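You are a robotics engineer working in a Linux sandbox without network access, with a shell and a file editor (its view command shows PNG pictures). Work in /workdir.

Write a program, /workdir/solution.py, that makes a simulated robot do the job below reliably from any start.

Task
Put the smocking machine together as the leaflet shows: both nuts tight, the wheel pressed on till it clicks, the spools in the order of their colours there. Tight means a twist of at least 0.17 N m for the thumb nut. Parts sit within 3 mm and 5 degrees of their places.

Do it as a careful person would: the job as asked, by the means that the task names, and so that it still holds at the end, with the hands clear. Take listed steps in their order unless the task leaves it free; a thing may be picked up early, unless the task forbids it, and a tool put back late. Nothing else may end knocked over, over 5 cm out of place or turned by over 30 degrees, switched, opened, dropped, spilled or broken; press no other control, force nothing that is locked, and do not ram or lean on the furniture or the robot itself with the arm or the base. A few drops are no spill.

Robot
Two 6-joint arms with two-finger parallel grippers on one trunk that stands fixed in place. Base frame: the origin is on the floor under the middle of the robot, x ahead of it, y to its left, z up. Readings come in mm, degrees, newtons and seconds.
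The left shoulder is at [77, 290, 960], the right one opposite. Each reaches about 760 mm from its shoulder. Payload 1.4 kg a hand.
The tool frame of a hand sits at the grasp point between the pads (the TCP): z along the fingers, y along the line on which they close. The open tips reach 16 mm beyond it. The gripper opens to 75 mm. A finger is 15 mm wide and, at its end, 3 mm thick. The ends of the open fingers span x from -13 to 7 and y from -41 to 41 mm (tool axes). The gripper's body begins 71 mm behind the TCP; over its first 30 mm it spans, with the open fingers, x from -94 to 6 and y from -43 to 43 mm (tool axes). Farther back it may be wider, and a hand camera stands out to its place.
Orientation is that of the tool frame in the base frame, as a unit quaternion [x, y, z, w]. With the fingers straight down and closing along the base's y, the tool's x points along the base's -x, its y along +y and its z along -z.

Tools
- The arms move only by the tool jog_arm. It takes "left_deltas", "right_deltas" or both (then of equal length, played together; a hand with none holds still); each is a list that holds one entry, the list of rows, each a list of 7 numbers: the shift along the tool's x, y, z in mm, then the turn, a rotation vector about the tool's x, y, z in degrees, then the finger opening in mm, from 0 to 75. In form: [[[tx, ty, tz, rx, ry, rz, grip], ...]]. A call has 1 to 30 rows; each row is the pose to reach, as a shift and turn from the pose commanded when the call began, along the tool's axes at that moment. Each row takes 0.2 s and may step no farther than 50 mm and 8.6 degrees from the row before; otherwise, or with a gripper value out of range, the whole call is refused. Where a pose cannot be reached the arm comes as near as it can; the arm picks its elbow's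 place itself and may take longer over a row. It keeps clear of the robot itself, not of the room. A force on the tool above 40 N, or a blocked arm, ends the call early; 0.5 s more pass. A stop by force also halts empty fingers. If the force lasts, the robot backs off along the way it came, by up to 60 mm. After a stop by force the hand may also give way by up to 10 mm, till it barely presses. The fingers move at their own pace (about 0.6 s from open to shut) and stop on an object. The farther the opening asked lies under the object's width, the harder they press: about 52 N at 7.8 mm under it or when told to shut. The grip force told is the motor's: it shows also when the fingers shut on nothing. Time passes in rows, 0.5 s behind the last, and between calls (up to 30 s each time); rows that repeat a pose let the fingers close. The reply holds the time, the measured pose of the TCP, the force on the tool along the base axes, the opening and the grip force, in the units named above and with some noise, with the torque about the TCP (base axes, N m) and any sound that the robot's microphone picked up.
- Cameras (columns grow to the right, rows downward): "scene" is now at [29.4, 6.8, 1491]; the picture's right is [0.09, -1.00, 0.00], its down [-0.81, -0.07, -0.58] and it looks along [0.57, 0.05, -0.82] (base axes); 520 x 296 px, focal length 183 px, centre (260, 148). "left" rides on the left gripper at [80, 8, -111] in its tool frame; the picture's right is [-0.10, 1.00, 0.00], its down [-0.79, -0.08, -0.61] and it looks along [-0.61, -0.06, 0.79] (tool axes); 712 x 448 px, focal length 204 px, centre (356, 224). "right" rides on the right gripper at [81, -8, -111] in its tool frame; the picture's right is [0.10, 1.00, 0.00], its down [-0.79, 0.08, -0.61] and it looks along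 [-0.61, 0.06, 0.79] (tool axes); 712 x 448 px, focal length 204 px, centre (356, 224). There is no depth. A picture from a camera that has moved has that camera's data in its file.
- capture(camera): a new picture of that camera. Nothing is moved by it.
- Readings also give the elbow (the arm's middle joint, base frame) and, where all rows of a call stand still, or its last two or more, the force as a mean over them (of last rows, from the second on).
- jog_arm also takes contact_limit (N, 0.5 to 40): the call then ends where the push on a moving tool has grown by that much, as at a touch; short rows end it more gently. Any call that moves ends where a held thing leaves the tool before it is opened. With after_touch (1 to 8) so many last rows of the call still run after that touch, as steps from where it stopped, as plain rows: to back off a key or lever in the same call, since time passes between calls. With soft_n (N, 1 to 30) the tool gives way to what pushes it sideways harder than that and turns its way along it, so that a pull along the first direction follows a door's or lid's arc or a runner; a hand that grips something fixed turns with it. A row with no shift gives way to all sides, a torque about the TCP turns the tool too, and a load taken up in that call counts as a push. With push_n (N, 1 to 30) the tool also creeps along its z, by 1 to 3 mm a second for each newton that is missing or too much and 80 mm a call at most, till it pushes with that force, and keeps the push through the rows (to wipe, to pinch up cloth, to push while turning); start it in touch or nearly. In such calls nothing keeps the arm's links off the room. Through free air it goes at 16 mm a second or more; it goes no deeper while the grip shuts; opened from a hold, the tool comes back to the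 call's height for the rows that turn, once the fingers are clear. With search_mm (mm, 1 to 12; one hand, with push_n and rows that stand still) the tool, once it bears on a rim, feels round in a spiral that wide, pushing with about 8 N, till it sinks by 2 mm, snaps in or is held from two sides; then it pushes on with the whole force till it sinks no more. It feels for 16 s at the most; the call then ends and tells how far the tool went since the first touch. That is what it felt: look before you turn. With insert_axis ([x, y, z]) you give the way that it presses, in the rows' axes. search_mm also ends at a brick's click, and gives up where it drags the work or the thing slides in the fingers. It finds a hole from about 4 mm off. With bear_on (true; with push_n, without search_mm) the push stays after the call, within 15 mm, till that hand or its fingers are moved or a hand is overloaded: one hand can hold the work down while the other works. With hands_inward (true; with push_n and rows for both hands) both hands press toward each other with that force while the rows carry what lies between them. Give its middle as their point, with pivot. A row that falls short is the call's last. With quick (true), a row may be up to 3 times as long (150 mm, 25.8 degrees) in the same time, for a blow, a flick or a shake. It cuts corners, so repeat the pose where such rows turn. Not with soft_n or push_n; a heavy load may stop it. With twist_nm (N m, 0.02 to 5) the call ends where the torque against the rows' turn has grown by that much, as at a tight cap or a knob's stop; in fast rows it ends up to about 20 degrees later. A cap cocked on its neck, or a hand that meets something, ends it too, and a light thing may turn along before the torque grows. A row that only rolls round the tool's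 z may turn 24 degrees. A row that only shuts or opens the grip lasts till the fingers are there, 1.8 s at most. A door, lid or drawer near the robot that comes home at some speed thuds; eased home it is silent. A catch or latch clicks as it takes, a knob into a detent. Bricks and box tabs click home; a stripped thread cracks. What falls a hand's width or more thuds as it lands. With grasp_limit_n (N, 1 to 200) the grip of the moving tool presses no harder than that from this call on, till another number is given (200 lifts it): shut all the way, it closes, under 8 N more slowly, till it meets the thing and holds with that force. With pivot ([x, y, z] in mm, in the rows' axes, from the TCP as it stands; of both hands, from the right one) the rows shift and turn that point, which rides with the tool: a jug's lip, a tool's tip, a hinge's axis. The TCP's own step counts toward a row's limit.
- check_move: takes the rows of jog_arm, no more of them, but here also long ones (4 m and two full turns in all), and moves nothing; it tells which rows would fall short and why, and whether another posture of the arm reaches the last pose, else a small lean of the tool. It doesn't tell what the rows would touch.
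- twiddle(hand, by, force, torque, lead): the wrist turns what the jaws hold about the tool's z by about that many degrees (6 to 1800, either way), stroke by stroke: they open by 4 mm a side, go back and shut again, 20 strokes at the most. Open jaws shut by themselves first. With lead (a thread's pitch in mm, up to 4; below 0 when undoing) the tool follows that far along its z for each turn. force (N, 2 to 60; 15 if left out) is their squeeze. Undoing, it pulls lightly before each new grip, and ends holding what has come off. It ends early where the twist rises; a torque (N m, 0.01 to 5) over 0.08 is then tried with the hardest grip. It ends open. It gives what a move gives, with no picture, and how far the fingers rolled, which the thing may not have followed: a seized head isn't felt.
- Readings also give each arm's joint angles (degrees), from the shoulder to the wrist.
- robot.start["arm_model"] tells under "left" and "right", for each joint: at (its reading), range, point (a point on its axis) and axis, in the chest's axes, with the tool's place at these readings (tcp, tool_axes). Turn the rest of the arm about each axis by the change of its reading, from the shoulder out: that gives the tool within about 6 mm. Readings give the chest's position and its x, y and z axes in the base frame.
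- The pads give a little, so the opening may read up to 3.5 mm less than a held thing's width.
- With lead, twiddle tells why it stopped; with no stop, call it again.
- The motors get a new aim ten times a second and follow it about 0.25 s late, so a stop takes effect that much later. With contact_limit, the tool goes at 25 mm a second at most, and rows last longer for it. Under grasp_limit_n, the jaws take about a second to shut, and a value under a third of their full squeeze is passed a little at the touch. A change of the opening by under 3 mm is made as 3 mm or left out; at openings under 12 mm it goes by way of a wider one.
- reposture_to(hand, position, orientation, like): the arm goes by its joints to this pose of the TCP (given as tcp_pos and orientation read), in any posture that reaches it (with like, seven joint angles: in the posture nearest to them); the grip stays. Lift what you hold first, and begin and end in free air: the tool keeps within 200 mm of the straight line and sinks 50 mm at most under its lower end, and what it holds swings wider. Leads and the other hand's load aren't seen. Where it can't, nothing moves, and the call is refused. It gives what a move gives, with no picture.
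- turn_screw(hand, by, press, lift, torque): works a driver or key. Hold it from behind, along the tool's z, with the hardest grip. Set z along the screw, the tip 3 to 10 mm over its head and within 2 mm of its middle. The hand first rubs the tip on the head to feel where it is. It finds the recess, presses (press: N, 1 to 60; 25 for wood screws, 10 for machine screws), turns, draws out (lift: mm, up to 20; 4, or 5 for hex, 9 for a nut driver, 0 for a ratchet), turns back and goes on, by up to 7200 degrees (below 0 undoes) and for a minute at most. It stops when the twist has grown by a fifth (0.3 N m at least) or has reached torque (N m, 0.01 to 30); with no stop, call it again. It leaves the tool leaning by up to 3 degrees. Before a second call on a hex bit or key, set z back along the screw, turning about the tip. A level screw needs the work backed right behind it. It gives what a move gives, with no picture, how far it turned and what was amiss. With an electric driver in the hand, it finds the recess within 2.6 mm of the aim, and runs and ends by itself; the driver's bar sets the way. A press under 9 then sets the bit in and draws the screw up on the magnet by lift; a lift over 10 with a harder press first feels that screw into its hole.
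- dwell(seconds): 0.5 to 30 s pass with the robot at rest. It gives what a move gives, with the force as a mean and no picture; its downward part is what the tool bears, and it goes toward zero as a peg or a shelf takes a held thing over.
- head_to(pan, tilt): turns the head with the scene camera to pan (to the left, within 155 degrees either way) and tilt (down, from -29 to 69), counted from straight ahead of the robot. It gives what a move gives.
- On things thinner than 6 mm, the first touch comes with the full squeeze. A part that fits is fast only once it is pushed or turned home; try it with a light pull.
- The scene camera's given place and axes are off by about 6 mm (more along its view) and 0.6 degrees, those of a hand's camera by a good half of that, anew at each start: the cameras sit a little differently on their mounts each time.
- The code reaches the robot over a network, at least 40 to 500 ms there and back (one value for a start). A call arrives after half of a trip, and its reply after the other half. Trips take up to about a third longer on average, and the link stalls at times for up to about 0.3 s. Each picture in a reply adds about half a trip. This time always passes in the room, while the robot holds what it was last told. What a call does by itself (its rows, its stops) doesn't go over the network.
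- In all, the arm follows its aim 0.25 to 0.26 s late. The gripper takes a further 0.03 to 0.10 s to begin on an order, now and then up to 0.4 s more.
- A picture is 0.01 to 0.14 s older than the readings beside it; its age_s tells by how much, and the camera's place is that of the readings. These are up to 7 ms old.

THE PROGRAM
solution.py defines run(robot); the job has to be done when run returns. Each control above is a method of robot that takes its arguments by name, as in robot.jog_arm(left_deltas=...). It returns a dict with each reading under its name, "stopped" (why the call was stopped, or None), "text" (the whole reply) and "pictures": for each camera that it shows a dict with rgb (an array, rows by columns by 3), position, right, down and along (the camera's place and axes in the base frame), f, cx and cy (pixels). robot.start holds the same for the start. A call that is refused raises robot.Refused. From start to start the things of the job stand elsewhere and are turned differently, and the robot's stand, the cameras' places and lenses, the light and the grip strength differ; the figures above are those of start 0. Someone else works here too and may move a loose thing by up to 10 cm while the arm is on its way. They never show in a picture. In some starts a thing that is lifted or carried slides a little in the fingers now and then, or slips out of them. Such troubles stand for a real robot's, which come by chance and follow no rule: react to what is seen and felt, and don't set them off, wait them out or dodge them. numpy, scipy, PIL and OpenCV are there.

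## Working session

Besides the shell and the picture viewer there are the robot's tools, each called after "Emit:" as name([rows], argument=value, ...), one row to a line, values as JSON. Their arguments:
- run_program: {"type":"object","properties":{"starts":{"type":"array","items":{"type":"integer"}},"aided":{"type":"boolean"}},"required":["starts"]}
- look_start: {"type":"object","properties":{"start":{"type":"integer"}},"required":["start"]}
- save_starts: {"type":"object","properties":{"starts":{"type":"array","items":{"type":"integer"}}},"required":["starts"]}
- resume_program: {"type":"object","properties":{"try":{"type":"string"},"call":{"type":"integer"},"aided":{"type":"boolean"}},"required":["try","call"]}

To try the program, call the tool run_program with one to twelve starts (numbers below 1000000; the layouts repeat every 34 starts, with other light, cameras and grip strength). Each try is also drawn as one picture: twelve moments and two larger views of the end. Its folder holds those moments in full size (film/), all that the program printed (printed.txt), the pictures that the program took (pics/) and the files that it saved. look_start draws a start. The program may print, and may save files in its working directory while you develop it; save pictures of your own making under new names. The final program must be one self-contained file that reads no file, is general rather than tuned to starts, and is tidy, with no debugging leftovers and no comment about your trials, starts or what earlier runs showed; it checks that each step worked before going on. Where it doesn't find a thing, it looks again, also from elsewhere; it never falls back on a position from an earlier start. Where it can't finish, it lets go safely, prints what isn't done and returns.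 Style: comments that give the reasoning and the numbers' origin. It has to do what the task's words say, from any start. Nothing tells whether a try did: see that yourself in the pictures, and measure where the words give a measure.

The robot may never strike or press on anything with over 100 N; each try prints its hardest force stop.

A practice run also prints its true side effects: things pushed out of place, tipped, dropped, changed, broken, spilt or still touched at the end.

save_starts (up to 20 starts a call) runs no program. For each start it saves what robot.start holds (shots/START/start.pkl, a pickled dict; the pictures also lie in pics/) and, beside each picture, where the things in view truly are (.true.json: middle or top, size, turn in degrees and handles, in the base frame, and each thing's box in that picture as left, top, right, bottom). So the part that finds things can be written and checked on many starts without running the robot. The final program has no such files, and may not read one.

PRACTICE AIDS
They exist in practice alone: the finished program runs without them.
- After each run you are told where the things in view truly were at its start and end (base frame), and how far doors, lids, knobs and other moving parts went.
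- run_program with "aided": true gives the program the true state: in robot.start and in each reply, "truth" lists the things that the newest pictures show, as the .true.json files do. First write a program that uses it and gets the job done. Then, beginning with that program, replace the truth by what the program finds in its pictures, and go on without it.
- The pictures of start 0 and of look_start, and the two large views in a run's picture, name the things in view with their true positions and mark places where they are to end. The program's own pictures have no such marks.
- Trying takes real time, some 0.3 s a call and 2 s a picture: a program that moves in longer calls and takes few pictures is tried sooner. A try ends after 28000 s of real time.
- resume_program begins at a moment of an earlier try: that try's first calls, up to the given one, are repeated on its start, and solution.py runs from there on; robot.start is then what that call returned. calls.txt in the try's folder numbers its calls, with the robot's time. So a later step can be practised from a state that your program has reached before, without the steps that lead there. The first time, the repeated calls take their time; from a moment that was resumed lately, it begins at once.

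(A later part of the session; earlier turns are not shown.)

View /tmp/a.png

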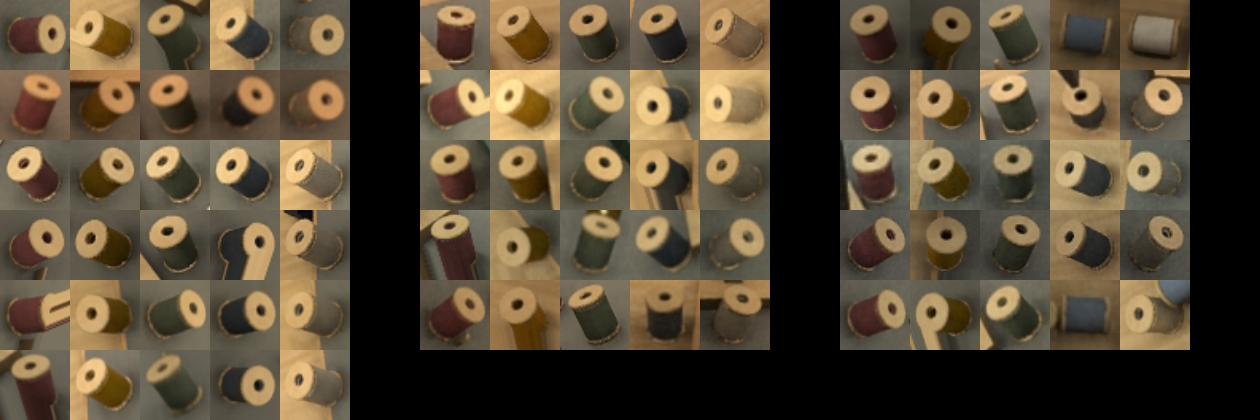

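```bash
cd /workdir && grep -E "^ST|left at|   left|^left" runs/024_start7/printed.txt | cut -c1-260; echo; grep -E "^[0-9]+ [0-9]+ see" runs/023_start7/printed.txt | cut -c1-250 | sed -n '1,3p;15,27p'
```

```text
ST far [ -0.22 -27.14   0.9   -0.01   0.08  -0.19] [485.0, -233.0, 787.0] [485.0, -109.0, 787.0] None [-0.5  0.4  2.2] [5.7 1.6 0.9] None
ST near [  0.73 -18.74  -0.71  -0.15  -0.09  -0.22] [486.0, -225.0, 785.0] [485.0, -109.0, 787.0] None [ 6.3 -2.4 -3.7] [5.7 1.6 0.9] None
ST push11 [ 0.57 -8.37  1.49  0.02  0.02  0.24] [486.0, -215.0, 787.0] [485.0, -110.0, 787.0] None [-7.2  1.6  0.4] [5.7 1.6 0.9] None
ST push8 [ 0.69 -6.62  1.52  0.59 -0.47  0.2 ] [486.0, -213.0, 787.0] [485.0, -110.0, 787.0] None [-1.7  0.8 -0.4] [5.7 1.6 0.9] None
ST push4 [ 0.56 -2.74  1.07  0.53 -0.35 -0.04] [486.0, -209.0, 787.0] [485.0, -107.0, 787.0] None [-2.  -1.4  0.4] [5.7 1.6 0.9] None
left [ 19.14  55.14  80.5   34.51  55.55 116.84]
left at [-0.24  8.11 -1.43  0.21  0.01 -0.05]
ST 2 [ 0.74 -2.13  0.96  0.43 -0.22 -0.13] [486.0, -208.0, 787.0] [485.0, -106.0, 787.0] [460.0, -100.0, 768.0] [-0.02 -4.33 -0.12] [-3.45  3.55  1.45] []
   left [ 1.19  1.25  2.18  0.29 -0.38 -0.22] [None, None]
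ST 6 [ 0.6  -2.02  0.89  0.2  -0.26 -0.09] [486.0, -208.0, 787.0] [485.0, -106.0, 787.0] [460.0, -100.0, 768.0] [-1.42 -6.64  1.66] [-4.12  4.88  1.72] []
   left [ 0.12  1.57 -0.02  0.75 -0.13 -0.09] [None, None]
ST 10 [ 0.9  -1.79  0.63 -0.31  0.03  0.2 ] [486.0, -208.0, 787.0] [485.0, -106.0, 787.0] [460.0, -100.0, 768.0] [-6.16 -6.52  2.82] [0.7  6.24 1.56] []
   left [-1.98  0.93 -0.87  1.29  0.12 -0.21] [None, None]
ST 14 [ 0.7  -1.76  0.86 -0.41 -0.24  0.23] [486.0, -208.0, 787.0] [485.0, -106.0, 787.0] [460.0, -100.0, 768.0] [  4.37 -13.7    2.16] [-7.52 10.99  2.21] []
   left [-0.67  0.65 -1.56  1.57 -0.09 -0.2 ] [None, None]
ST 18 [ 0.8  -1.62  0.74 -0.83 -0.2   0.41] [486.0, -208.0, 787.0] [485.0, -106.0, 787.0] [460.0, -100.0, 768.0] [ -5.97 -12.72   5.06] [-6.75 12.55  0.65] []
   left [-2.96  0.29 -3.59  1.91  0.13 -0.34] [None, None]
ST 22 [ 0.83 -1.58  0.84 -0.87 -0.36  0.43] [486.0, -207.0, 787.0] [485.0, -106.0, 787.0] [460.0, -100.0, 768.0] [  4.07 -18.65   5.14] [-6.3  14.06  0.98] []
   left [-3.22  0.6  -3.45  2.36  0.18 -0.41] [None, None]
ST 26 [ 0.82 -0.55  1.47 -1.66 -0.51  0.85] [486.0, -207.0, 787.0] [486.0, -106.0, 788.0] [460.0, -100.0, 768.0] [ -4.73 -19.43   6.17] [ 1.28  9.86 -0.94] ['heard: snap']
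   left [-8.39 -3.86 -4.2   2.61  0.65 -1.11] [None, None]
ST 30 [ 0.82 -0.74  1.6  -1.84 -0.53  0.85] [486.0, -207.0, 787.0] [485.0, -106.0, 788.0] [460.0, -99.0, 768.0] [ -2.04 -21.93   7.77] [ 0.15 13.36 -0.23] []
   left [-9.05 -3.96 -4.92  2.67  0.75 -1.14] [None, None]
ST relaxed [ 0.87 -1.24  2.07 -1.84 -0.45  0.65] [486.0, -207.0, 787.0] [485.0, -106.0, 787.0] [460.0, -99.0, 768.0] [ 0.39 -1.7  -0.89] [-6.57  2.89  0.57] []

0 15 see 0.74 [-0.04 -0.9   6.66] [501.0, -185.0, 842.0] -90.0 0 miss [-1.32 -0.56 -1.15] end [ 0.2  -0.02  0.23  0.34] tq 0.67 0.11 [-7.29 -2.83  2.64] 13.3 23.4 []
1 15 see 0.77 [ 0.43 -0.92  6.22] [502.0, -185.0, 842.0] 125.0 0 miss [0.7  0.1  0.99] end [0.77 0.32 0.23 0.11] tq -0.22 0.1 [-8.03 -3.39  0.9 ] 11.2 23.4 []
2 15 see 0.76 [ 0.29 -0.76  5.6 ] [502.0, -185.0, 841.0] -18.0 0 miss [1.76 0.27 0.94] end [ 0.04  0.78 -0.23  0.14] tq 0.19 0.07 [-8.16 -3.08 -0.15] 11.8 23.8 []
14 15 see 0.77 [-0.22 -0.97  1.  ] [501.0, -185.0, 836.0] 100.0 0 miss [0.49 1.05 1.32] end [ 0.16 -0.13 -0.15 -0.04] tq 0.55 0.07 [-7.35 -2.86  0.55] 14.9 24.2 []
15 15 see 0.76 [ 0.05 -0.87  0.82] [501.0, -185.0, 836.0] -40.0 0 miss [ 0.92 -0.23  1.11] end [-1.65  1.01 -0.75  0.76] tq 1.10 0.14 [-7.9  -3.16 -0.23] 14.7 24.2 []
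16 15 see 0.76 [-0.26 -0.66  0.24] [501.0, -185.0, 836.0] -107.0 0 miss [0.36 1.26 1.07] end [-0.51  0.19 -0.77  0.56] tq 0.71 0.14 [-8.42 -2.98 -0.29] 15.2 24.2 []
17 15 see 0.79 [-0.1  -0.62  0.37] [501.0, -185.0, 836.0] -107.0 0 miss [0.99 0.16 1.28] end [-1.48  1.98 -0.9   0.64] tq 0.88 0.15 [-1.13 -0.91  1.13] 15.3 24.2 []
18 15 see 0.79 [-0.03 -0.73  0.23] [501.0, -185.0, 836.0] -108.0 0 miss [0.49 0.9  1.28] end [-0.61  1.08 -0.36  0.24] tq 0.67 0.13 [-7.5  -2.69 -0.34] 14.8 24.2 []
19 15 see 0.76 [ 0.15 -1.29  0.82] [502.0, -185.0, 836.0] -108.0 0 miss [0.55 0.63 1.28] end [-0.08 -0.11 -0.49  0.79] tq 0.87 0.16 [-7.94 -3.36  0.18] 14.1 24.2 []
20 15 see 0.77 [-0.08 -0.4   0.06] [501.0, -185.0, 836.0] -108.0 0 miss [-1.15  0.88 -0.5 ] end [-0.81  0.32 -0.64  0.94] tq 1.17 0.18 [-7.76 -3.34 -0.02] 14.8 24.2 []
21 15 see 0.78 [-0.3  -0.94  0.38] [501.0, -185.0, 836.0] -109.0 0 miss [0.87 0.99 1.17] end [ 0.28 -0.9  -0.71  0.78] tq 0.76 0.17 [-8.07 -3.15 -0.25] 14.9 24.2 []
22 8 see 0.75 [-0.06 -0.36  0.06] [501.0, -185.0, 836.0] -109.0 0 miss [ 1.7  -0.13  1.38] end [-0.9   0.23 -1.5   0.77] tq 0.95 0.11 [6.16 1.3  4.39] 9.4 24.2 []
23 25 see 0.76 [-0.2  -0.95  0.44] [501.0, -185.0, 836.0] -113.0 0 miss [0.17 0.6  1.36] end [-0.72 -0.22 -0.59  1.39] tq 1.18 0.3 [-3.78 -1.78  0.41] 23.5 23.8 []
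24 35 see 0.75 [-0.28 -1.14  0.71] [501.0, -185.0, 836.0] -115.0 0 miss [3.05 0.01 1.41] end [-1.09  0.13 -0.32  2.32] tq 1.93 0.45 [-2.43 -1.61  0.78] 34.3 23.0 []
25 45 see 0.78 [-0.39 -0.66  0.03] [501.0, -185.0, 836.0] -122.0 0 miss [0.23 0.86 1.54] end [-0.3  -1.32 -0.67  1.35] tq 1.45 0.28 [-8.08 -3.    0.01] 36.9 23.0 []
26 58 see 0.79 [-0.25 -0.99  0.33] [501.0, -185.0, 836.0] -126.0 0 miss [0.75 0.34 0.55] end [-1.63  2.24 -0.76  1.37] tq 0.85 0.25 [-2.54 -0.94  2.19] 58.2 23.4 []
```

```bash
cd /workdir && ls -la . src dev && wc -l src/*.py && cat src/a_geom.py src/b_joints.py
```

```text
.:
total 60
drwxr-xr-x 10 agent agent 4096 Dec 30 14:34 .
drwxr-xr-x 22 root  root  4096 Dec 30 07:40 ..
drwxr-xr-x  2 agent agent 4096 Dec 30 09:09 __pycache__
drwxr-xr-x  3 agent agent 4096 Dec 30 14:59 dev
-rw-r--r--  1 agent agent 3523 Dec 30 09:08 explib.py
-rw-r--r--  1 agent agent 2207 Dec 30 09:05 kin.py
drwxr-xr-x  3 agent agent 4096 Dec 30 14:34 old
drwxr-xr-x  2 agent agent 4096 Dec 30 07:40 pics
drwxr-xr-x 40 agent agent 4096 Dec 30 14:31 runs
drwxr-xr-x 36 agent agent 4096 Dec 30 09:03 shots
-rw-r--r--  1 agent agent 2210 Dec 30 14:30 solution.py
drwxr-xr-x  3 agent agent 4096 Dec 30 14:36 src
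drwxr-xr-x  3 agent agent 4096 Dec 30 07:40 start0
-rw-r--r--  1 agent agent  576 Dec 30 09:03 tab.py
-rw-r--r--  1 agent agent  744 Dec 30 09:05 v.py

dev:
total 196
drwxr-xr-x  3 agent agent  4096 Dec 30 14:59 .
drwxr-xr-x 10 agent agent  4096 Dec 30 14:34 ..
-rw-r--r--  1 agent agent  3332 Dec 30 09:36 P.pkl
drwxr-xr-x  2 agent agent  4096 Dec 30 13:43 __pycache__
-rw-r--r--  1 agent agent  2888 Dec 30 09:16 ba.py
-rw-r--r--  1 agent agent  1357 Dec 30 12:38 boot.py
-rw-r--r--  1 agent agent  1205 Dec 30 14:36 data.py
-rw-r--r--  1 agent agent  1469 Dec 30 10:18 harness.py
-rw-r--r--  1 agent agent  2383 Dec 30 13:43 job1.py
-rw-r--r--  1 agent agent  1328 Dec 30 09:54 lag.py
-rw-r--r--  1 agent agent  4536 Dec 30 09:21 models.py
-rw-r--r--  1 agent agent   302 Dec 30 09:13 t1.py
-rw-r--r--  1 agent agent   740 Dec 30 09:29 t10.py
-rw-r--r--  1 agent agent  3204 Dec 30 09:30 t11.py
-rw-r--r--  1 agent agent  1610 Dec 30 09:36 t12.py
-rw-r--r--  1 agent agent   681 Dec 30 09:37 t13.py
-rw-r--r--  1 agent agent  1043 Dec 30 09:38 t14.py
-rw-r--r--  1 agent agent   752 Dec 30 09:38 t15.py
-rw-r--r--  1 agent agent  3730 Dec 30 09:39 t16.py
-rw-r--r--  1 agent agent   229 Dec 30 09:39 t17.py
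-rw-r--r--  1 agent agent   973 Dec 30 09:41 t18.py
-rw-r--r--  1 agent agent   644 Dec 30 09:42 t19.py
-rw-r--r--  1 agent agent   655 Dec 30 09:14 t2.py
-rw-r--r--  1 agent agent   780 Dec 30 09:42 t20.py
-rw-r--r--  1 agent agent   634 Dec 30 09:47 t21.py
-rw-r--r--  1 agent agent   816 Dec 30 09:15 t3.py
-rw-r--r--  1 agent agent   568 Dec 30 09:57 t30.py
-rw-r--r--  1 agent agent  1741 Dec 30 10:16 t31.py
-rw-r--r--  1 agent agent   780 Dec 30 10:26 t32.py
-rw-r--r--  1 agent agent   169 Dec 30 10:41 t33.py
-rw-r--r--  1 agent agent   673 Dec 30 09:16 t4.py
-rw-r--r--  1 agent agent   627 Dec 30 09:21 t5.py
-rw-r--r--  1 agent agent   739 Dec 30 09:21 t6.py
-rw-r--r--  1 agent agent   584 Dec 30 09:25 t7.py
-rw-r--r--  1 agent agent   741 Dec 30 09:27 t8.py
-rw-r--r--  1 agent agent  1418 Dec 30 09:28 t9.py
-rw-r--r--  1 agent agent 13626 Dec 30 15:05 trace.txt
-rw-r--r--  1 agent agent  1204 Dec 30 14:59 truthlib.py
-rw-r--r--  1 agent agent   591 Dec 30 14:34 u1.py
-rw-r--r--  1 agent agent  1059 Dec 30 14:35 u2.py
-rw-r--r--  1 agent agent   293 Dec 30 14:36 u3.py
-rw-r--r--  1 agent agent   898 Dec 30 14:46 u4.py
-rw-r--r--  1 agent agent   686 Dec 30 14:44 u5.py
-rw-r--r--  1 agent agent   705 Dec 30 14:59 u6.py
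-rw-r--r--  1 agent agent  3508 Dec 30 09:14 util.py

src:
total 116
drwxr-xr-x  3 agent agent  4096 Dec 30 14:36 .
drwxr-xr-x 10 agent agent  4096 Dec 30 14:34 ..
drwxr-xr-x  2 agent agent  4096 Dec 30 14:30 __pycache__
-rw-r--r--  1 agent agent  2517 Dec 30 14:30 a_geom.py
-rw-r--r--  1 agent agent  2985 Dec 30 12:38 b_joints.py
-rw-r--r--  1 agent agent  5525 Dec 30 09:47 c_shape.py
-rw-r--r--  1 agent agent 11578 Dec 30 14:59 d_parts.py
-rw-r--r--  1 agent agent 13276 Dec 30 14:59 e_find.py
-rw-r--r--  1 agent agent 11388 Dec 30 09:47 e_view.py
-rw-r--r--  1 agent agent  3431 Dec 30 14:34 f_hand.py
-rw-r--r--  1 agent agent 14451 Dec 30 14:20 g_arm.py
-rw-r--r--  1 agent agent  1250 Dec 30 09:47 h_board.py
-rw-r--r--  1 agent agent  1605 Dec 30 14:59 h_leaflet.py
-rw-r--r--  1 agent agent  7052 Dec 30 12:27 i_plan.py
-rw-r--r--  1 agent agent  6696 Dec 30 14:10 j_carry.py
-rw-r--r--  1 agent agent  1896 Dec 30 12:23 k_seat.py
   92 src/a_geom.py
   61 src/b_joints.py
  123 src/c_shape.py
  260 src/d_parts.py
  231 src/e_find.py
  210 src/e_view.py
   67 src/f_hand.py
  256 src/g_arm.py
   20 src/h_board.py
   27 src/h_leaflet.py
  125 src/i_plan.py
  132 src/j_carry.py
   43 src/k_seat.py
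 1647 total
import itertools

import cv2
import numpy as np
from scipy.spatial import ConvexHull
from scipy.spatial.transform import Rotation

# ----------------------------------------------------------------------------
# Poses: 4 x 4 matrices, millimetres and degrees
# ----------------------------------------------------------------------------

X, Y, Z = np.eye(3)


def unit(v):
    v = np.asarray(v, float)
    return v / np.maximum(np.linalg.norm(v, axis=-1, keepdims=True), 1e-12)


def norm(v):
    return float(np.linalg.norm(v))


def wrap(angle, period=360.0):
    return (angle + period / 2) % period - period / 2


def rot(axis, degrees=1.0):
    """Rotation matrix of the rotation vector axis * degrees."""
    return cv2.Rodrigues(np.radians(np.asarray(axis, float) * degrees))[0]


def rotvec(R):
    return Rotation.from_matrix(R[:3, :3]).as_rotvec(degrees=True)


def pose(p=(0, 0, 0), R=None):
    T = np.eye(4)
    T[:3, 3] = p
    if R is not None:
        T[:3, :3] = R
    return T


def inv(T):
    return pose(-T[:3, :3].T @ T[:3, 3], T[:3, :3].T)


def apply(T, points):
    """The points moved by the pose T; an array of poses gives a set of points for each."""
    if T.ndim > 2:
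        return np.asarray(points, float) @ T[..., :3, :3].swapaxes(-1, -2) + T[..., None, :3, 3]
    return np.asarray(points, float) @ T[:3, :3].T + T[:3, 3]


def nudge(T, step):
    """T shifted by step[:3] and turned about its own origin by step[3:], both in the outer axes."""
    return pose(T[:3, 3] + step[:3], rot(step[3:]) @ T[:3, :3])


def gap(T, ref):
    """The step that nudges ref to T."""
    return np.r_[T[:3, 3] - ref[:3, 3], rotvec(T[:3, :3] @ ref[:3, :3].T)]


def shifted(T, by):
    return pose(by) @ T


def turned(T, about, R):
    """T turned by R round the point `about`."""
    return pose(about + R @ (T[:3, 3] - about), R @ T[:3, :3])


def heading(v):
    return float(np.degrees(np.arctan2(v[1], v[0])))


def angle_between(a, b):
    return float(np.degrees(np.arccos(np.clip(unit(a) @ unit(b), -1, 1))))


def swing(a, b):
    """The smallest rotation that takes direction a to direction b."""
    axis = np.cross(unit(a), unit(b))
    if norm(axis) < 1e-9:
        axis = np.cross(a, X if abs(unit(a)[0]) < 0.9 else Y)
    return rot(unit(axis), angle_between(a, b))


def trace(*words):  # DEV
    with open("trace.txt", "a") as f: print(*[np.array2string(w, precision=2, suppress_small=True, max_line_width=200) if isinstance(w, np.ndarray) else w for w in words], file=f)  # DEV
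from a_geom import *
# ----------------------------------------------------------------------------
# Kinematics. Lengths and ranges are those of the robot's arm model; side is 1 for the left arm, -1 for the right
# ----------------------------------------------------------------------------

DOWN = np.diag([-1.0, 1.0, -1.0])  # the tool's axes with the fingers straight down
UPPER_ARM, FOREARM, WRIST, HAND = np.array([[0, 0, 264], [245, 0, 60], [0, 0, -74], [-44, 0, -166.3]])
SHOULDER_OUT = 20.0
# The elbow is straight at 14 degrees, and near that the arm loses its way; 38 costs only 11 mm of reach.
JOINT_RANGE = np.array([[-148, 173], [-88, 118], [38, 175], [-88, 88], [2, 178], [-118, 118]], float)


def shoulder(side):
    return np.array([60.0, 300.0 * side, 960.0])


def chain(side, q):
    """The tool's pose at the joint angles q, and each joint's axis and a point on it."""
    a = rot(Z, -side * q[0])
    b = a @ rot(Y, q[1])
    c = b @ rot(Y, q[2] - 90)
    d = c @ rot(Y, q[3] - 90)
    e = d @ rot(X, side * (q[4] - 90))
    f = e @ rot(Z, side * q[5])
    points = np.cumsum([shoulder(side), a @ X * SHOULDER_OUT, b @ UPPER_ARM, c @ FOREARM, d @ WRIST, 0 * X], axis=0)
    axes = np.array([-side * Z, a @ Y, a @ Y, a @ Y, side * d @ X, side * e @ Z])
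    return pose(points[-1] + f @ HAND, f @ DOWN), axes, points


def forward(side, q):
    return chain(side, q)[0]


def jacobian(side, q, offset=0.0):
    """Shift (mm) and turn (degrees) of the point at this offset from the TCP, for a degree of each joint."""
    T, axes, points = chain(side, q)
    return np.c_[np.radians(np.cross(axes, T[:3, 3] + offset - points)), axes].T


def backward(side, T):
    """The joint angles for one tool pose or an array of them. Beyond reach, the elbow comes out straight."""
    f = T[..., :3, :3] @ DOWN
    wrist = T[..., :3, 3] - f @ HAND - shoulder(side)
    pan = np.arctan2(wrist[..., 1], wrist[..., 0])
    cos, sin = np.cos(pan)[..., None], np.sin(pan)[..., None]
    ahead, across = cos * f[..., 0, :] + sin * f[..., 1, :], cos * f[..., 1, :] - sin * f[..., 0, :]
    pitch = np.arctan2(ahead[..., 2], f[..., 2, 2])
    lean, roll = -np.arcsin(np.clip(across[..., 2], -1, 1)), np.arctan2(across[..., 0], across[..., 1])
    out = np.hypot(wrist[..., 0], wrist[..., 1]) - SHOULDER_OUT - WRIST[2] * np.sin(pitch)
    up = wrist[..., 2] - WRIST[2] * np.cos(pitch)
    upper, fore = norm(UPPER_ARM), norm(FOREARM)
    bend = np.arccos(np.clip((out ** 2 + up ** 2 - upper ** 2 - fore ** 2) / (2 * upper * fore), -1, 1))
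    lift = np.arctan2(out, up) - np.arctan2(fore * np.sin(bend), upper + fore * np.cos(bend))
    elbow = bend + np.arctan2(FOREARM[2], FOREARM[0])
    q = [-side * pan, lift, elbow, pitch - lift - elbow + np.pi, np.pi / 2 + side * lean, side * roll]
    return np.degrees(np.stack(q, -1))


def spare(q):
    """Degrees left to the nearest end of a joint's range."""
    return np.minimum(q - JOINT_RANGE[:, 0], JOINT_RANGE[:, 1] - q).min(-1)
```

```bash
cd /workdir && cat src/c_shape.py src/d_parts.py
```

```text
from a_geom import *
# ----------------------------------------------------------------------------
# Shapes: the edges that a camera can see, and convex solids that hide them
# ----------------------------------------------------------------------------


class Solid:
    """A convex body, kept as its corners and its faces' planes."""

    def __init__(self, corners):
        self.corners = np.asarray(corners, float)
        self.planes = np.unique(ConvexHull(self.corners).equations.round(6), axis=0)
        self.middle = (self.corners.min(0) + self.corners.max(0)) / 2
        self.radius = np.linalg.norm(self.corners - self.middle, axis=1).max()

    def hides(self, points, eye):
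        """Which points lie behind this body, seen from eye. It is thinned so as not to hide its own edges."""
        ray = eye - points
        t = np.clip(((self.middle - points) * ray).sum(1) / (ray * ray).sum(1), 0, 1)
        near = np.flatnonzero(((points + t[:, None] * ray - self.middle) ** 2).sum(1) < self.radius ** 2)
        hidden = np.zeros(len(points), bool)
        if len(near):
            height = points[near] @ self.planes[:, :3].T + self.planes[:, 3] + 0.12
            rate = ray[near] @ self.planes[:, :3].T
            t = -height / np.where(np.abs(rate) < 1e-9, 1e-9, rate)
            enter = np.where(rate <= -1e-9, t, 0).max(1).clip(0, None)
            hidden[near] = enter < np.where(rate > -1e-9, t, 1).min(1).clip(None, 1)
        return hidden

    def cloud(self, pitch):
        """Points all over the surface, about `pitch` apart."""
        points = []
        for a, b, c in self.corners[ConvexHull(self.corners).simplices]:
            count = int(2 * max(norm(b - a), norm(c - a), norm(c - b)) / pitch) + 1
            u, v = np.array(np.triu_indices(count + 1))[..., None] / count
            points.append(a + v * (b - a) + u * (c - b))
        points = np.vstack([self.corners] + points)
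        return points[np.unique(np.floor(points / pitch), axis=0, return_index=True)[1]]


def box_corners(lo, hi):
    return np.array(list(itertools.product(*zip(lo, hi))), float)


def circle(centre, axis, radius, count):
    """Points and tangents of a circle round a coordinate axis."""
    u, v = np.roll(axis, 1), np.roll(axis, 2)
    a = (np.arange(count)[:, None] + 0.5) * 2 * np.pi / count
    return centre + radius * (np.cos(a) * u + np.sin(a) * v), np.cos(a) * v - np.sin(a) * u


class Shape:
    """A thing's edges as rows of: point, tangent, length, and a radius where the row is the axis of a round
    side, whose outline depends on the eye."""

    def __init__(self, pitch=1.0):
        self.pitch = pitch
        self.rows = np.zeros((0, 8))
        self.solids = []

    def line(self, a, b, radius=0.0):
        a, b = np.asarray(a, float), np.asarray(b, float)
        count = max(2, int(round(norm(b - a) / self.pitch)))
        t = (np.arange(count)[:, None] + 0.5) / count
        rest = np.tile(np.r_[unit(b - a), norm(b - a) / count, radius], (count, 1))
        self.rows = np.vstack([self.rows, np.hstack([a + t * (b - a), rest])])

    def loop(self, corners):
        for a, b in zip(corners, np.roll(corners, 1, axis=0)):
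            self.line(a, b)

    def rectangle(self, x0, x1, y0, y1, z):
        self.loop([(x0, y0, z), (x1, y0, z), (x1, y1, z), (x0, y1, z)])

    def rim(self, centre, axis, radius):
        count = max(12, int(round(2 * np.pi * radius / self.pitch)))
        rest = np.tile([2 * np.pi * radius / count, 0], (count, 1))
        self.rows = np.vstack([self.rows, np.hstack([*circle(np.asarray(centre), axis, radius, count), rest])])

    def box(self, lo, hi, edges=True):
        corners = box_corners(lo, hi)
        self.solids.append(Solid(corners))
        for a, b in itertools.combinations(corners, 2):
            if edges and np.count_nonzero(a - b) == 1:
                self.line(a, b)

    def prism(self, outline, y0, y1):
        """The edges of an outline in x and z, drawn out along y."""
        for y in (y0, y1):
            self.loop([(x, y, z) for x, z in outline])
        for x, z in outline:
            self.line((x, y0, z), (x, y1, z))

    def rod(self, centre, axis, radius, start, end, rims=(True, True)):
        ends = [np.asarray(centre) + axis * start, np.asarray(centre) + axis * end]
        self.solids.append(Solid(np.vstack([circle(e, axis, radius, 16)[0] for e in ends])))
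        self.line(*ends, radius)
        self.line(*ends, -radius)
        for e, drawn in zip(ends, rims):
            if drawn:
                self.rim(e, axis, radius)

    def edges(self, eye):
        """Points, tangents and lengths of all edges for an eye in the shape's frame, hidden ones too."""
        point, tangent, radius = self.rows[:, :3], self.rows[:, 3:6], self.rows[:, 7:]
        out = eye - point
        out -= tangent * (out * tangent).sum(1, keepdims=True)
        sine = np.clip(np.abs(radius) / np.maximum(np.linalg.norm(out, axis=1, keepdims=True), 1e-6), 0, 1)
        out = unit(out)
        point = point + radius * np.sqrt(1 - sine ** 2) * np.cross(tangent, out) + np.abs(radius) * sine * out
        return point, tangent, self.rows[:, 6]

    def hides(self, points, eye):
        hidden = np.zeros(len(points), bool)
        for solid in self.solids:
            hidden |= solid.hides(points, eye)
        return hidden

    def corners(self):
        return np.vstack([s.corners for s in self.solids])

    def cloud(self, pitch):
        return np.vstack([s.cloud(pitch) for s in self.solids])
from c_shape import *
# ----------------------------------------------------------------------------
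# The kit, as measured in close pictures. All places are in the board's frame: its origin is under the middle of
# the machine's base, x runs away from the robot, y to the left, and z is the height over the floor
# ----------------------------------------------------------------------------

TABLE, MAT, BASE = 740.0, 749.1, 765.0  # heights of the three surfaces
BOARD = np.array([[-190.0, -400.0], [130.0, 400.0]])
SLOT_X, SLOT_Y = 25.0, 85.0  # middles of the base's two slots
PIN_X, PIN_Y, PIN_TOP = -47.0, (80.0, 40.0, 0.0, -40.0, -80.0), 787.0  # the spools' pins, from the left
CHEEK_FOOT = 753.0  # height of a seated cheek's bottom
CHEEK_HEIGHT, CHEEK_SLOT, STUD_X, STUD_TOP = 67.0, 28.0, 16.5, 84.5  # in the cheek's own frame
JOURNAL, SHOULDER = 6.0, 99.0  # a roller's bearing radius, and where the drive roller steps down for the wheel
LYING = rot(X, 90)  # lays a round part's axis (its z) along -y


def slot(shape, x, y, top):
    """A slot for a cheek."""
    shape.rectangle(x - 25.5, x + 25.5, y - 6.4, y + 6.4, top)
    shape.box((x - 25.5, y - 6.4, top - 1), (x + 25.5, y + 6.4, top - 0.5), edges=False)


def board_shape():
    s = Shape(2.5)
    s.box((*BOARD[0], TABLE), (*BOARD[1], MAT), edges=False)
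    s.rectangle(-185.1, 124.9, -395.1, 395.1, MAT)
    s.box((10, 180, MAT), (90, 320, 760.9))  # the cheeks' rack
    s.box((-155, -340, MAT), (-95.2, -300, 758.9))  # the wheel's stand
    for side in (1, -1):
        slot(s, 50, 250 + side * 35, 760.9)
        s.box((-13.5, side * 83 - 255, MAT), (83.5, side * 83 - 245, 767))  # the rollers' cradle
    s.pitch = 1.0
    for y in PIN_Y:
        s.rod((-130, 200 + 1.25 * y, 0), Z, 1.9, MAT, 761.2, (False, True))  # pegs for spare spools
    return s


def base_shape():
    s = Shape(2.5)
    s.box((-70, -100, MAT), (70, 100, BASE))
    for side in (1, -1):
        slot(s, SLOT_X, side * SLOT_Y, BASE)
    s.pitch = 1.0
    for y in PIN_Y:
        s.rod((PIN_X, y, 0), Z, 2.4, BASE, PIN_TOP, (False, True))
    return s


def leaflet_shape():
    """The leaflet on its easel. The origin is under the middle of its lower edge, at the table's height."""
    s = Shape(4.0)
    s.loop(on_leaflet([(-210, 0), (210, 0), (210, 300), (-210, 300)]))
    s.pitch = 1.5
    s.line(*on_leaflet([(-76, 33), (-6, 11.5)]))  # the base in the drawing of the finished machine
    s.line(*on_leaflet([(-6, 11.5), (15, 29.5)]))
    s.solids.append(Solid(np.vstack([on_leaflet([(-210, 300), (210, 300), (-210, 0), (210, 0)]), box_corners((0, -210, 0), (193, 210, 1))])))
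    return s


def on_leaflet(places):
    """Points of the leaflet, given in mm to the right and up from the middle of its lower edge. It leans by 30 degrees."""
    return np.asarray(places, float) @ [-Y, rot(Y, 30) @ Z] + Z * 5.4


def cheek_shape():
    s, top, low = Shape(), CHEEK_HEIGHT - 0.2, CHEEK_SLOT - 0.2
    s.prism([(-24.8, 0), (24.8, 0), (24.8, top), (6.4, top), (6.4, low), (-6.4, low), (-6.4, top), (-24.8, top)], -5.9, 5.9)
    for x0, x1, z in ((-24.8, -6.4, top), (6.4, 24.8, top), (-24.8, 24.8, low)):
        s.box((x0, -5.9, 0), (x1, 5.9, z), edges=False)
    s.rod((STUD_X, 0, 0), Z, 2.9, top, STUD_TOP)
    s.rod((-STUD_X, 0, 0), Z, 2.65, top, 74.7)
    return s


def roller_shape(drive):
    s = Shape(1.5)
    s.rod(0 * Z, Z, 12.65, -73, 73)
    s.rod(0 * Z, Z, 5.9, -94, -73, (True, False))
    s.rod(0 * Z, Z, 5.9, 73, SHOULDER if drive else 94, (False, True))
    if drive:
        s.rod(0 * Z, Z, 3.8, SHOULDER, 112.3, (False, True))
    return s


def block_shape():
    s = Shape(0.7)
    s.box((-10.9, 7, -7), (10.9, 9.4, 7))
    s.box((-10.9, -9.4, -7), (10.9, -7, 7))
    s.box((-5.8, -7, -7), (5.8, 7, 7))
    return s


def strap_shape():
    s = Shape(0.7)
    s.box((-24.85, -7.2, -4.35), (24.85, 7.2, 4.35))
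    for x, z in itertools.product((STUD_X, -STUD_X), (4.35, -4.35)):
        s.rim((x, 0, z), Z, 3.5)
    return s


def nut_shape():
    s = Shape(0.7)
    s.rod(0 * Z, Z, 12.3, -1.8, 6.7)
    s.rod(0 * Z, Z, 6.0, -6.7, -1.8, (True, False))
    for z in (6.7, -6.7):
        s.rim(z * Z, Z, 3.5)
    return s


def wheel_shape():
    s = Shape()
    s.rod(0 * Z, Z, 21.9, -7.6, 7.6)
    s.rim(-7.9 * Z, Z, 4.2)
    return s


def spool_shape():
    s = Shape(0.7)
    s.rod(0 * Z, Z, 11.1, -14.3, 14.3, (False, False))
    for z in (15, -15):
        s.rod(0 * Z, Z, 11.8, *sorted((z, z * 14.3 / 15)))
        s.rim(z * Z, Z, 3.5)
    return s


class Kind:
    """A sort of part.
    grips: closing axis, point between the pads, width, how far the tips may reach past that point (best first), cost;
    rests: the axes that point up when it lies still, the usual one first;
    flips: the axes about which half a turn leaves it the same, as any turn about z does for a round part;
    weight in N."""

    def __init__(self, name, shape, grips, rests, flips=(), round_part=False, weight=0.2):
        self.name, self.shape, self.round, self.weight = name, shape, round_part, weight
        self.rests = [swing(up, Z) for up in rests]
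        self.flips = [np.eye(3)] + [rot(axis, 180) for axis in flips]
        spins = [rot(Z, a) for a in range(0, 360, 10)] if round_part else [np.eye(3)]
        self.alike = np.array([pose(R=flip @ spin) for flip in self.flips for spin in spins])
        self.corners, self.cloud = shape.corners(), shape.cloud(3.0)
        grasps = []  # the tool's pose in the part's frame, coming from all round each closing axis
        for axis, point, width, depths, cost in grips:
            for y, angle, depth in itertools.product((axis, -axis), range(0, 360, 5), depths):
                z = rot(axis, angle) @ np.roll(axis, 1)
                T = pose(point, np.c_[np.cross(y, z), y, z]) @ pose(Z * depth - TIP_MIDDLE)
                grasps.append((T, width, cost + 0.25 * abs(depths[0] - depth)))
        self.grasps, self.widths, self.costs = map(np.array, zip(*grasps))
        Kind.known[name] = self  # DEV

    known = {}  # DEV
    def __reduce__(self): return (kind_named, (self.name,))  # DEV

    def resting(self, R, x, y, level):
        """Its pose when it is turned by R and its lowest point is at that level."""
        return pose((x, y, level - (self.corners @ R[2]).min()), R)


def kind_named(name): return Kind.known[name]  # DEV
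TIP_MIDDLE = np.array([1.75, 0, 16])  # the middle of the fingers' end edge, in the tool frame
CHEEK = Kind("cheek", cheek_shape(), [(Y, (-14, 0, 52), 12.0, (10,), 0), (X, (0, 0, 55), 49.6, (6, 3, 0), 4)],
             (Z, Y, -Y, X, -X), weight=0.8)
DRIVE_ROLLER = Kind("drive roller", roller_shape(True), [(X, (0, 0, 0), 25.3, (9, 6, 4), 0)], (X,), (), True, 3.0)
TOP_ROLLER = Kind("top roller", roller_shape(False), [(X, (0, 0, 0), 25.3, (9, 6, 4), 0)], (X,), (X,), True, 3.0)
BLOCK = Kind("bearing block", block_shape(), [(Y, (0, 0, 0), 19.0, (3, 1, 0, -1, -2), 0), (X, (0, 0, 0), 21.8, (3, 1, -1), 4),
                                              (Z, (0, 0, 0), 14.0, (3, 1, -1), 4)], (Z, X, Y), (X, Y, Z))
STRAP = Kind("top strap", strap_shape(), [(Y, (0, 0, 0), 14.5, (2, 1, 0, -1), 0), (X, (0, 0, 0), 49.7, (2, 0, -1), 4)],
             (Z, Y), (X, Y, Z))
NUT = Kind("thumb nut", nut_shape(), [(X, (0, 0, 2.5), 24.6, (5, 3, 1), 0)], (Z, X, -Z), (), True)
WHEEL = Kind("hand wheel", wheel_shape(), [(X, (0, 0, 0), 44.0, (5, 3, 1), 0)], (X, Z, -Z), (), True, 0.3)
SPOOL = Kind("spool", spool_shape(), [(X, (0, 0, 0), 23.0, (4, 1, -2), 0)], (Z, X), (X,), True)
PARTS = {CHEEK: 2, DRIVE_ROLLER: 1, BLOCK: 2, TOP_ROLLER: 1, STRAP: 2, NUT: 2, WHEEL: 1, SPOOL: 5}


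class Thing:
    """One part and where it is believed to be."""

    def __init__(self, kind, T):
        self.kind, self.T = kind, T
        self.held = self.fitted = self.lost = self.leaning = False
        self.colour = None

    @property
    def body(self):
        return self.kind.shape, self.T


class Relief:
    """The height of whatever stands on the table, on a grid of 1 mm. The hands come from above, so a pose that
    clears this can also be reached straight down."""

    LOW, SIZE = np.array([-620.0, -850.0]), np.array([980, 1800])

    def __init__(self, bodies, under=None):
        self.heights = np.full(self.SIZE, TABLE, np.float32) if under is None else under.heights.copy()
        self.widened = {}
        for shape, T in bodies:
            for solid in shape.solids:
                cells = self.cells(apply(T, solid.corners))
                (i0, j0), (i1, j1) = cells.min(0), cells.max(0) + 1
                x, y = np.ogrid[i0:i1, j0:j1]
                top, bottom = np.inf, -np.inf
                for *normal, offset in solid.planes @ inv(T):
                    level = -(normal[0] * (x + self.LOW[0]) + normal[1] * (y + self.LOW[1]) + offset)
                    if normal[2] > -1e-5:
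                        top = np.minimum(top, level / max(normal[2], 1e-5))
                    else:
                        bottom = np.maximum(bottom, level / normal[2])
                patch = self.heights[i0:i1, j0:j1]
                patch[:] = np.where(top >= bottom, np.maximum(patch, top), patch)

    def cells(self, points):
        return np.round(points[..., :2] - self.LOW).astype(int).clip(0, self.SIZE - 1)

    def height(self, points, margin):
        """The height of the highest thing within `margin` mm of each point."""
        if margin not in self.widened:
            disc = cv2.getStructuringElement(cv2.MORPH_ELLIPSE, (2 * margin + 1,) * 2)
            self.widened[margin] = cv2.dilate(self.heights, disc)
        cells = self.cells(points)
        return self.widened[margin][cells[..., 0], cells[..., 1]]

    def clearance(self, points, margin):
        return (points[..., 2] - self.height(points, margin)).min(-1)


class World:
    """The board, the machine's base on it, the parts, and where the robot stands (site: its frame in the board's)."""

    def __init__(self, site):
        self.site = site
        self.board, self.base = (board_shape(), np.eye(4)), (base_shape(), np.eye(4))
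        self.things, self.scenery = [], []
        beam, cloths = Shape(), Shape()
        beam.box((-100, -420, TABLE), (125, 420, 900), edges=False)  # it carries the arms
        cloths.box((-230, 660, TABLE), (320, 940, 850), edges=False)  # heaps at the table's left end
        self.ground = Relief([self.board, (beam, site), (cloths, np.eye(4))])

    def machine(self):
        return [self.base] + [t.body for t in self.things if t.fitted and not t.held]

    def loose(self):
        return [t for t in self.things if not (t.fitted or t.held or t.lost)]

    def bodies(self, but=None):
        """All that stands still."""
        return [self.board, self.base] + self.scenery + [t.body for t in self.things if not (t.held or t.lost or t is but)]

    def relief(self, but=None):
        return Relief(self.bodies(but)[1:], self.ground)

    def floors(self):
        """The broad boxes of the board and the base, on which a part can lie: (solid, pose), the lowest first."""
        return [(s, T) for shape, T in (self.board, self.base) for s in shape.solids if np.ptp(s.corners, axis=0)[:2].min() > 45]

    def level(self, points):
        """The height of the floor under each point."""
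        level = np.full(np.shape(points)[:-1], TABLE)
        for solid, T in self.floors():
            over = (np.abs(apply(inv(T), points) - solid.middle)[..., :2] < np.ptp(solid.corners, axis=0)[:2] / 2).all(-1)
            level[over] = solid.corners[:, 2].max()
        return level
```

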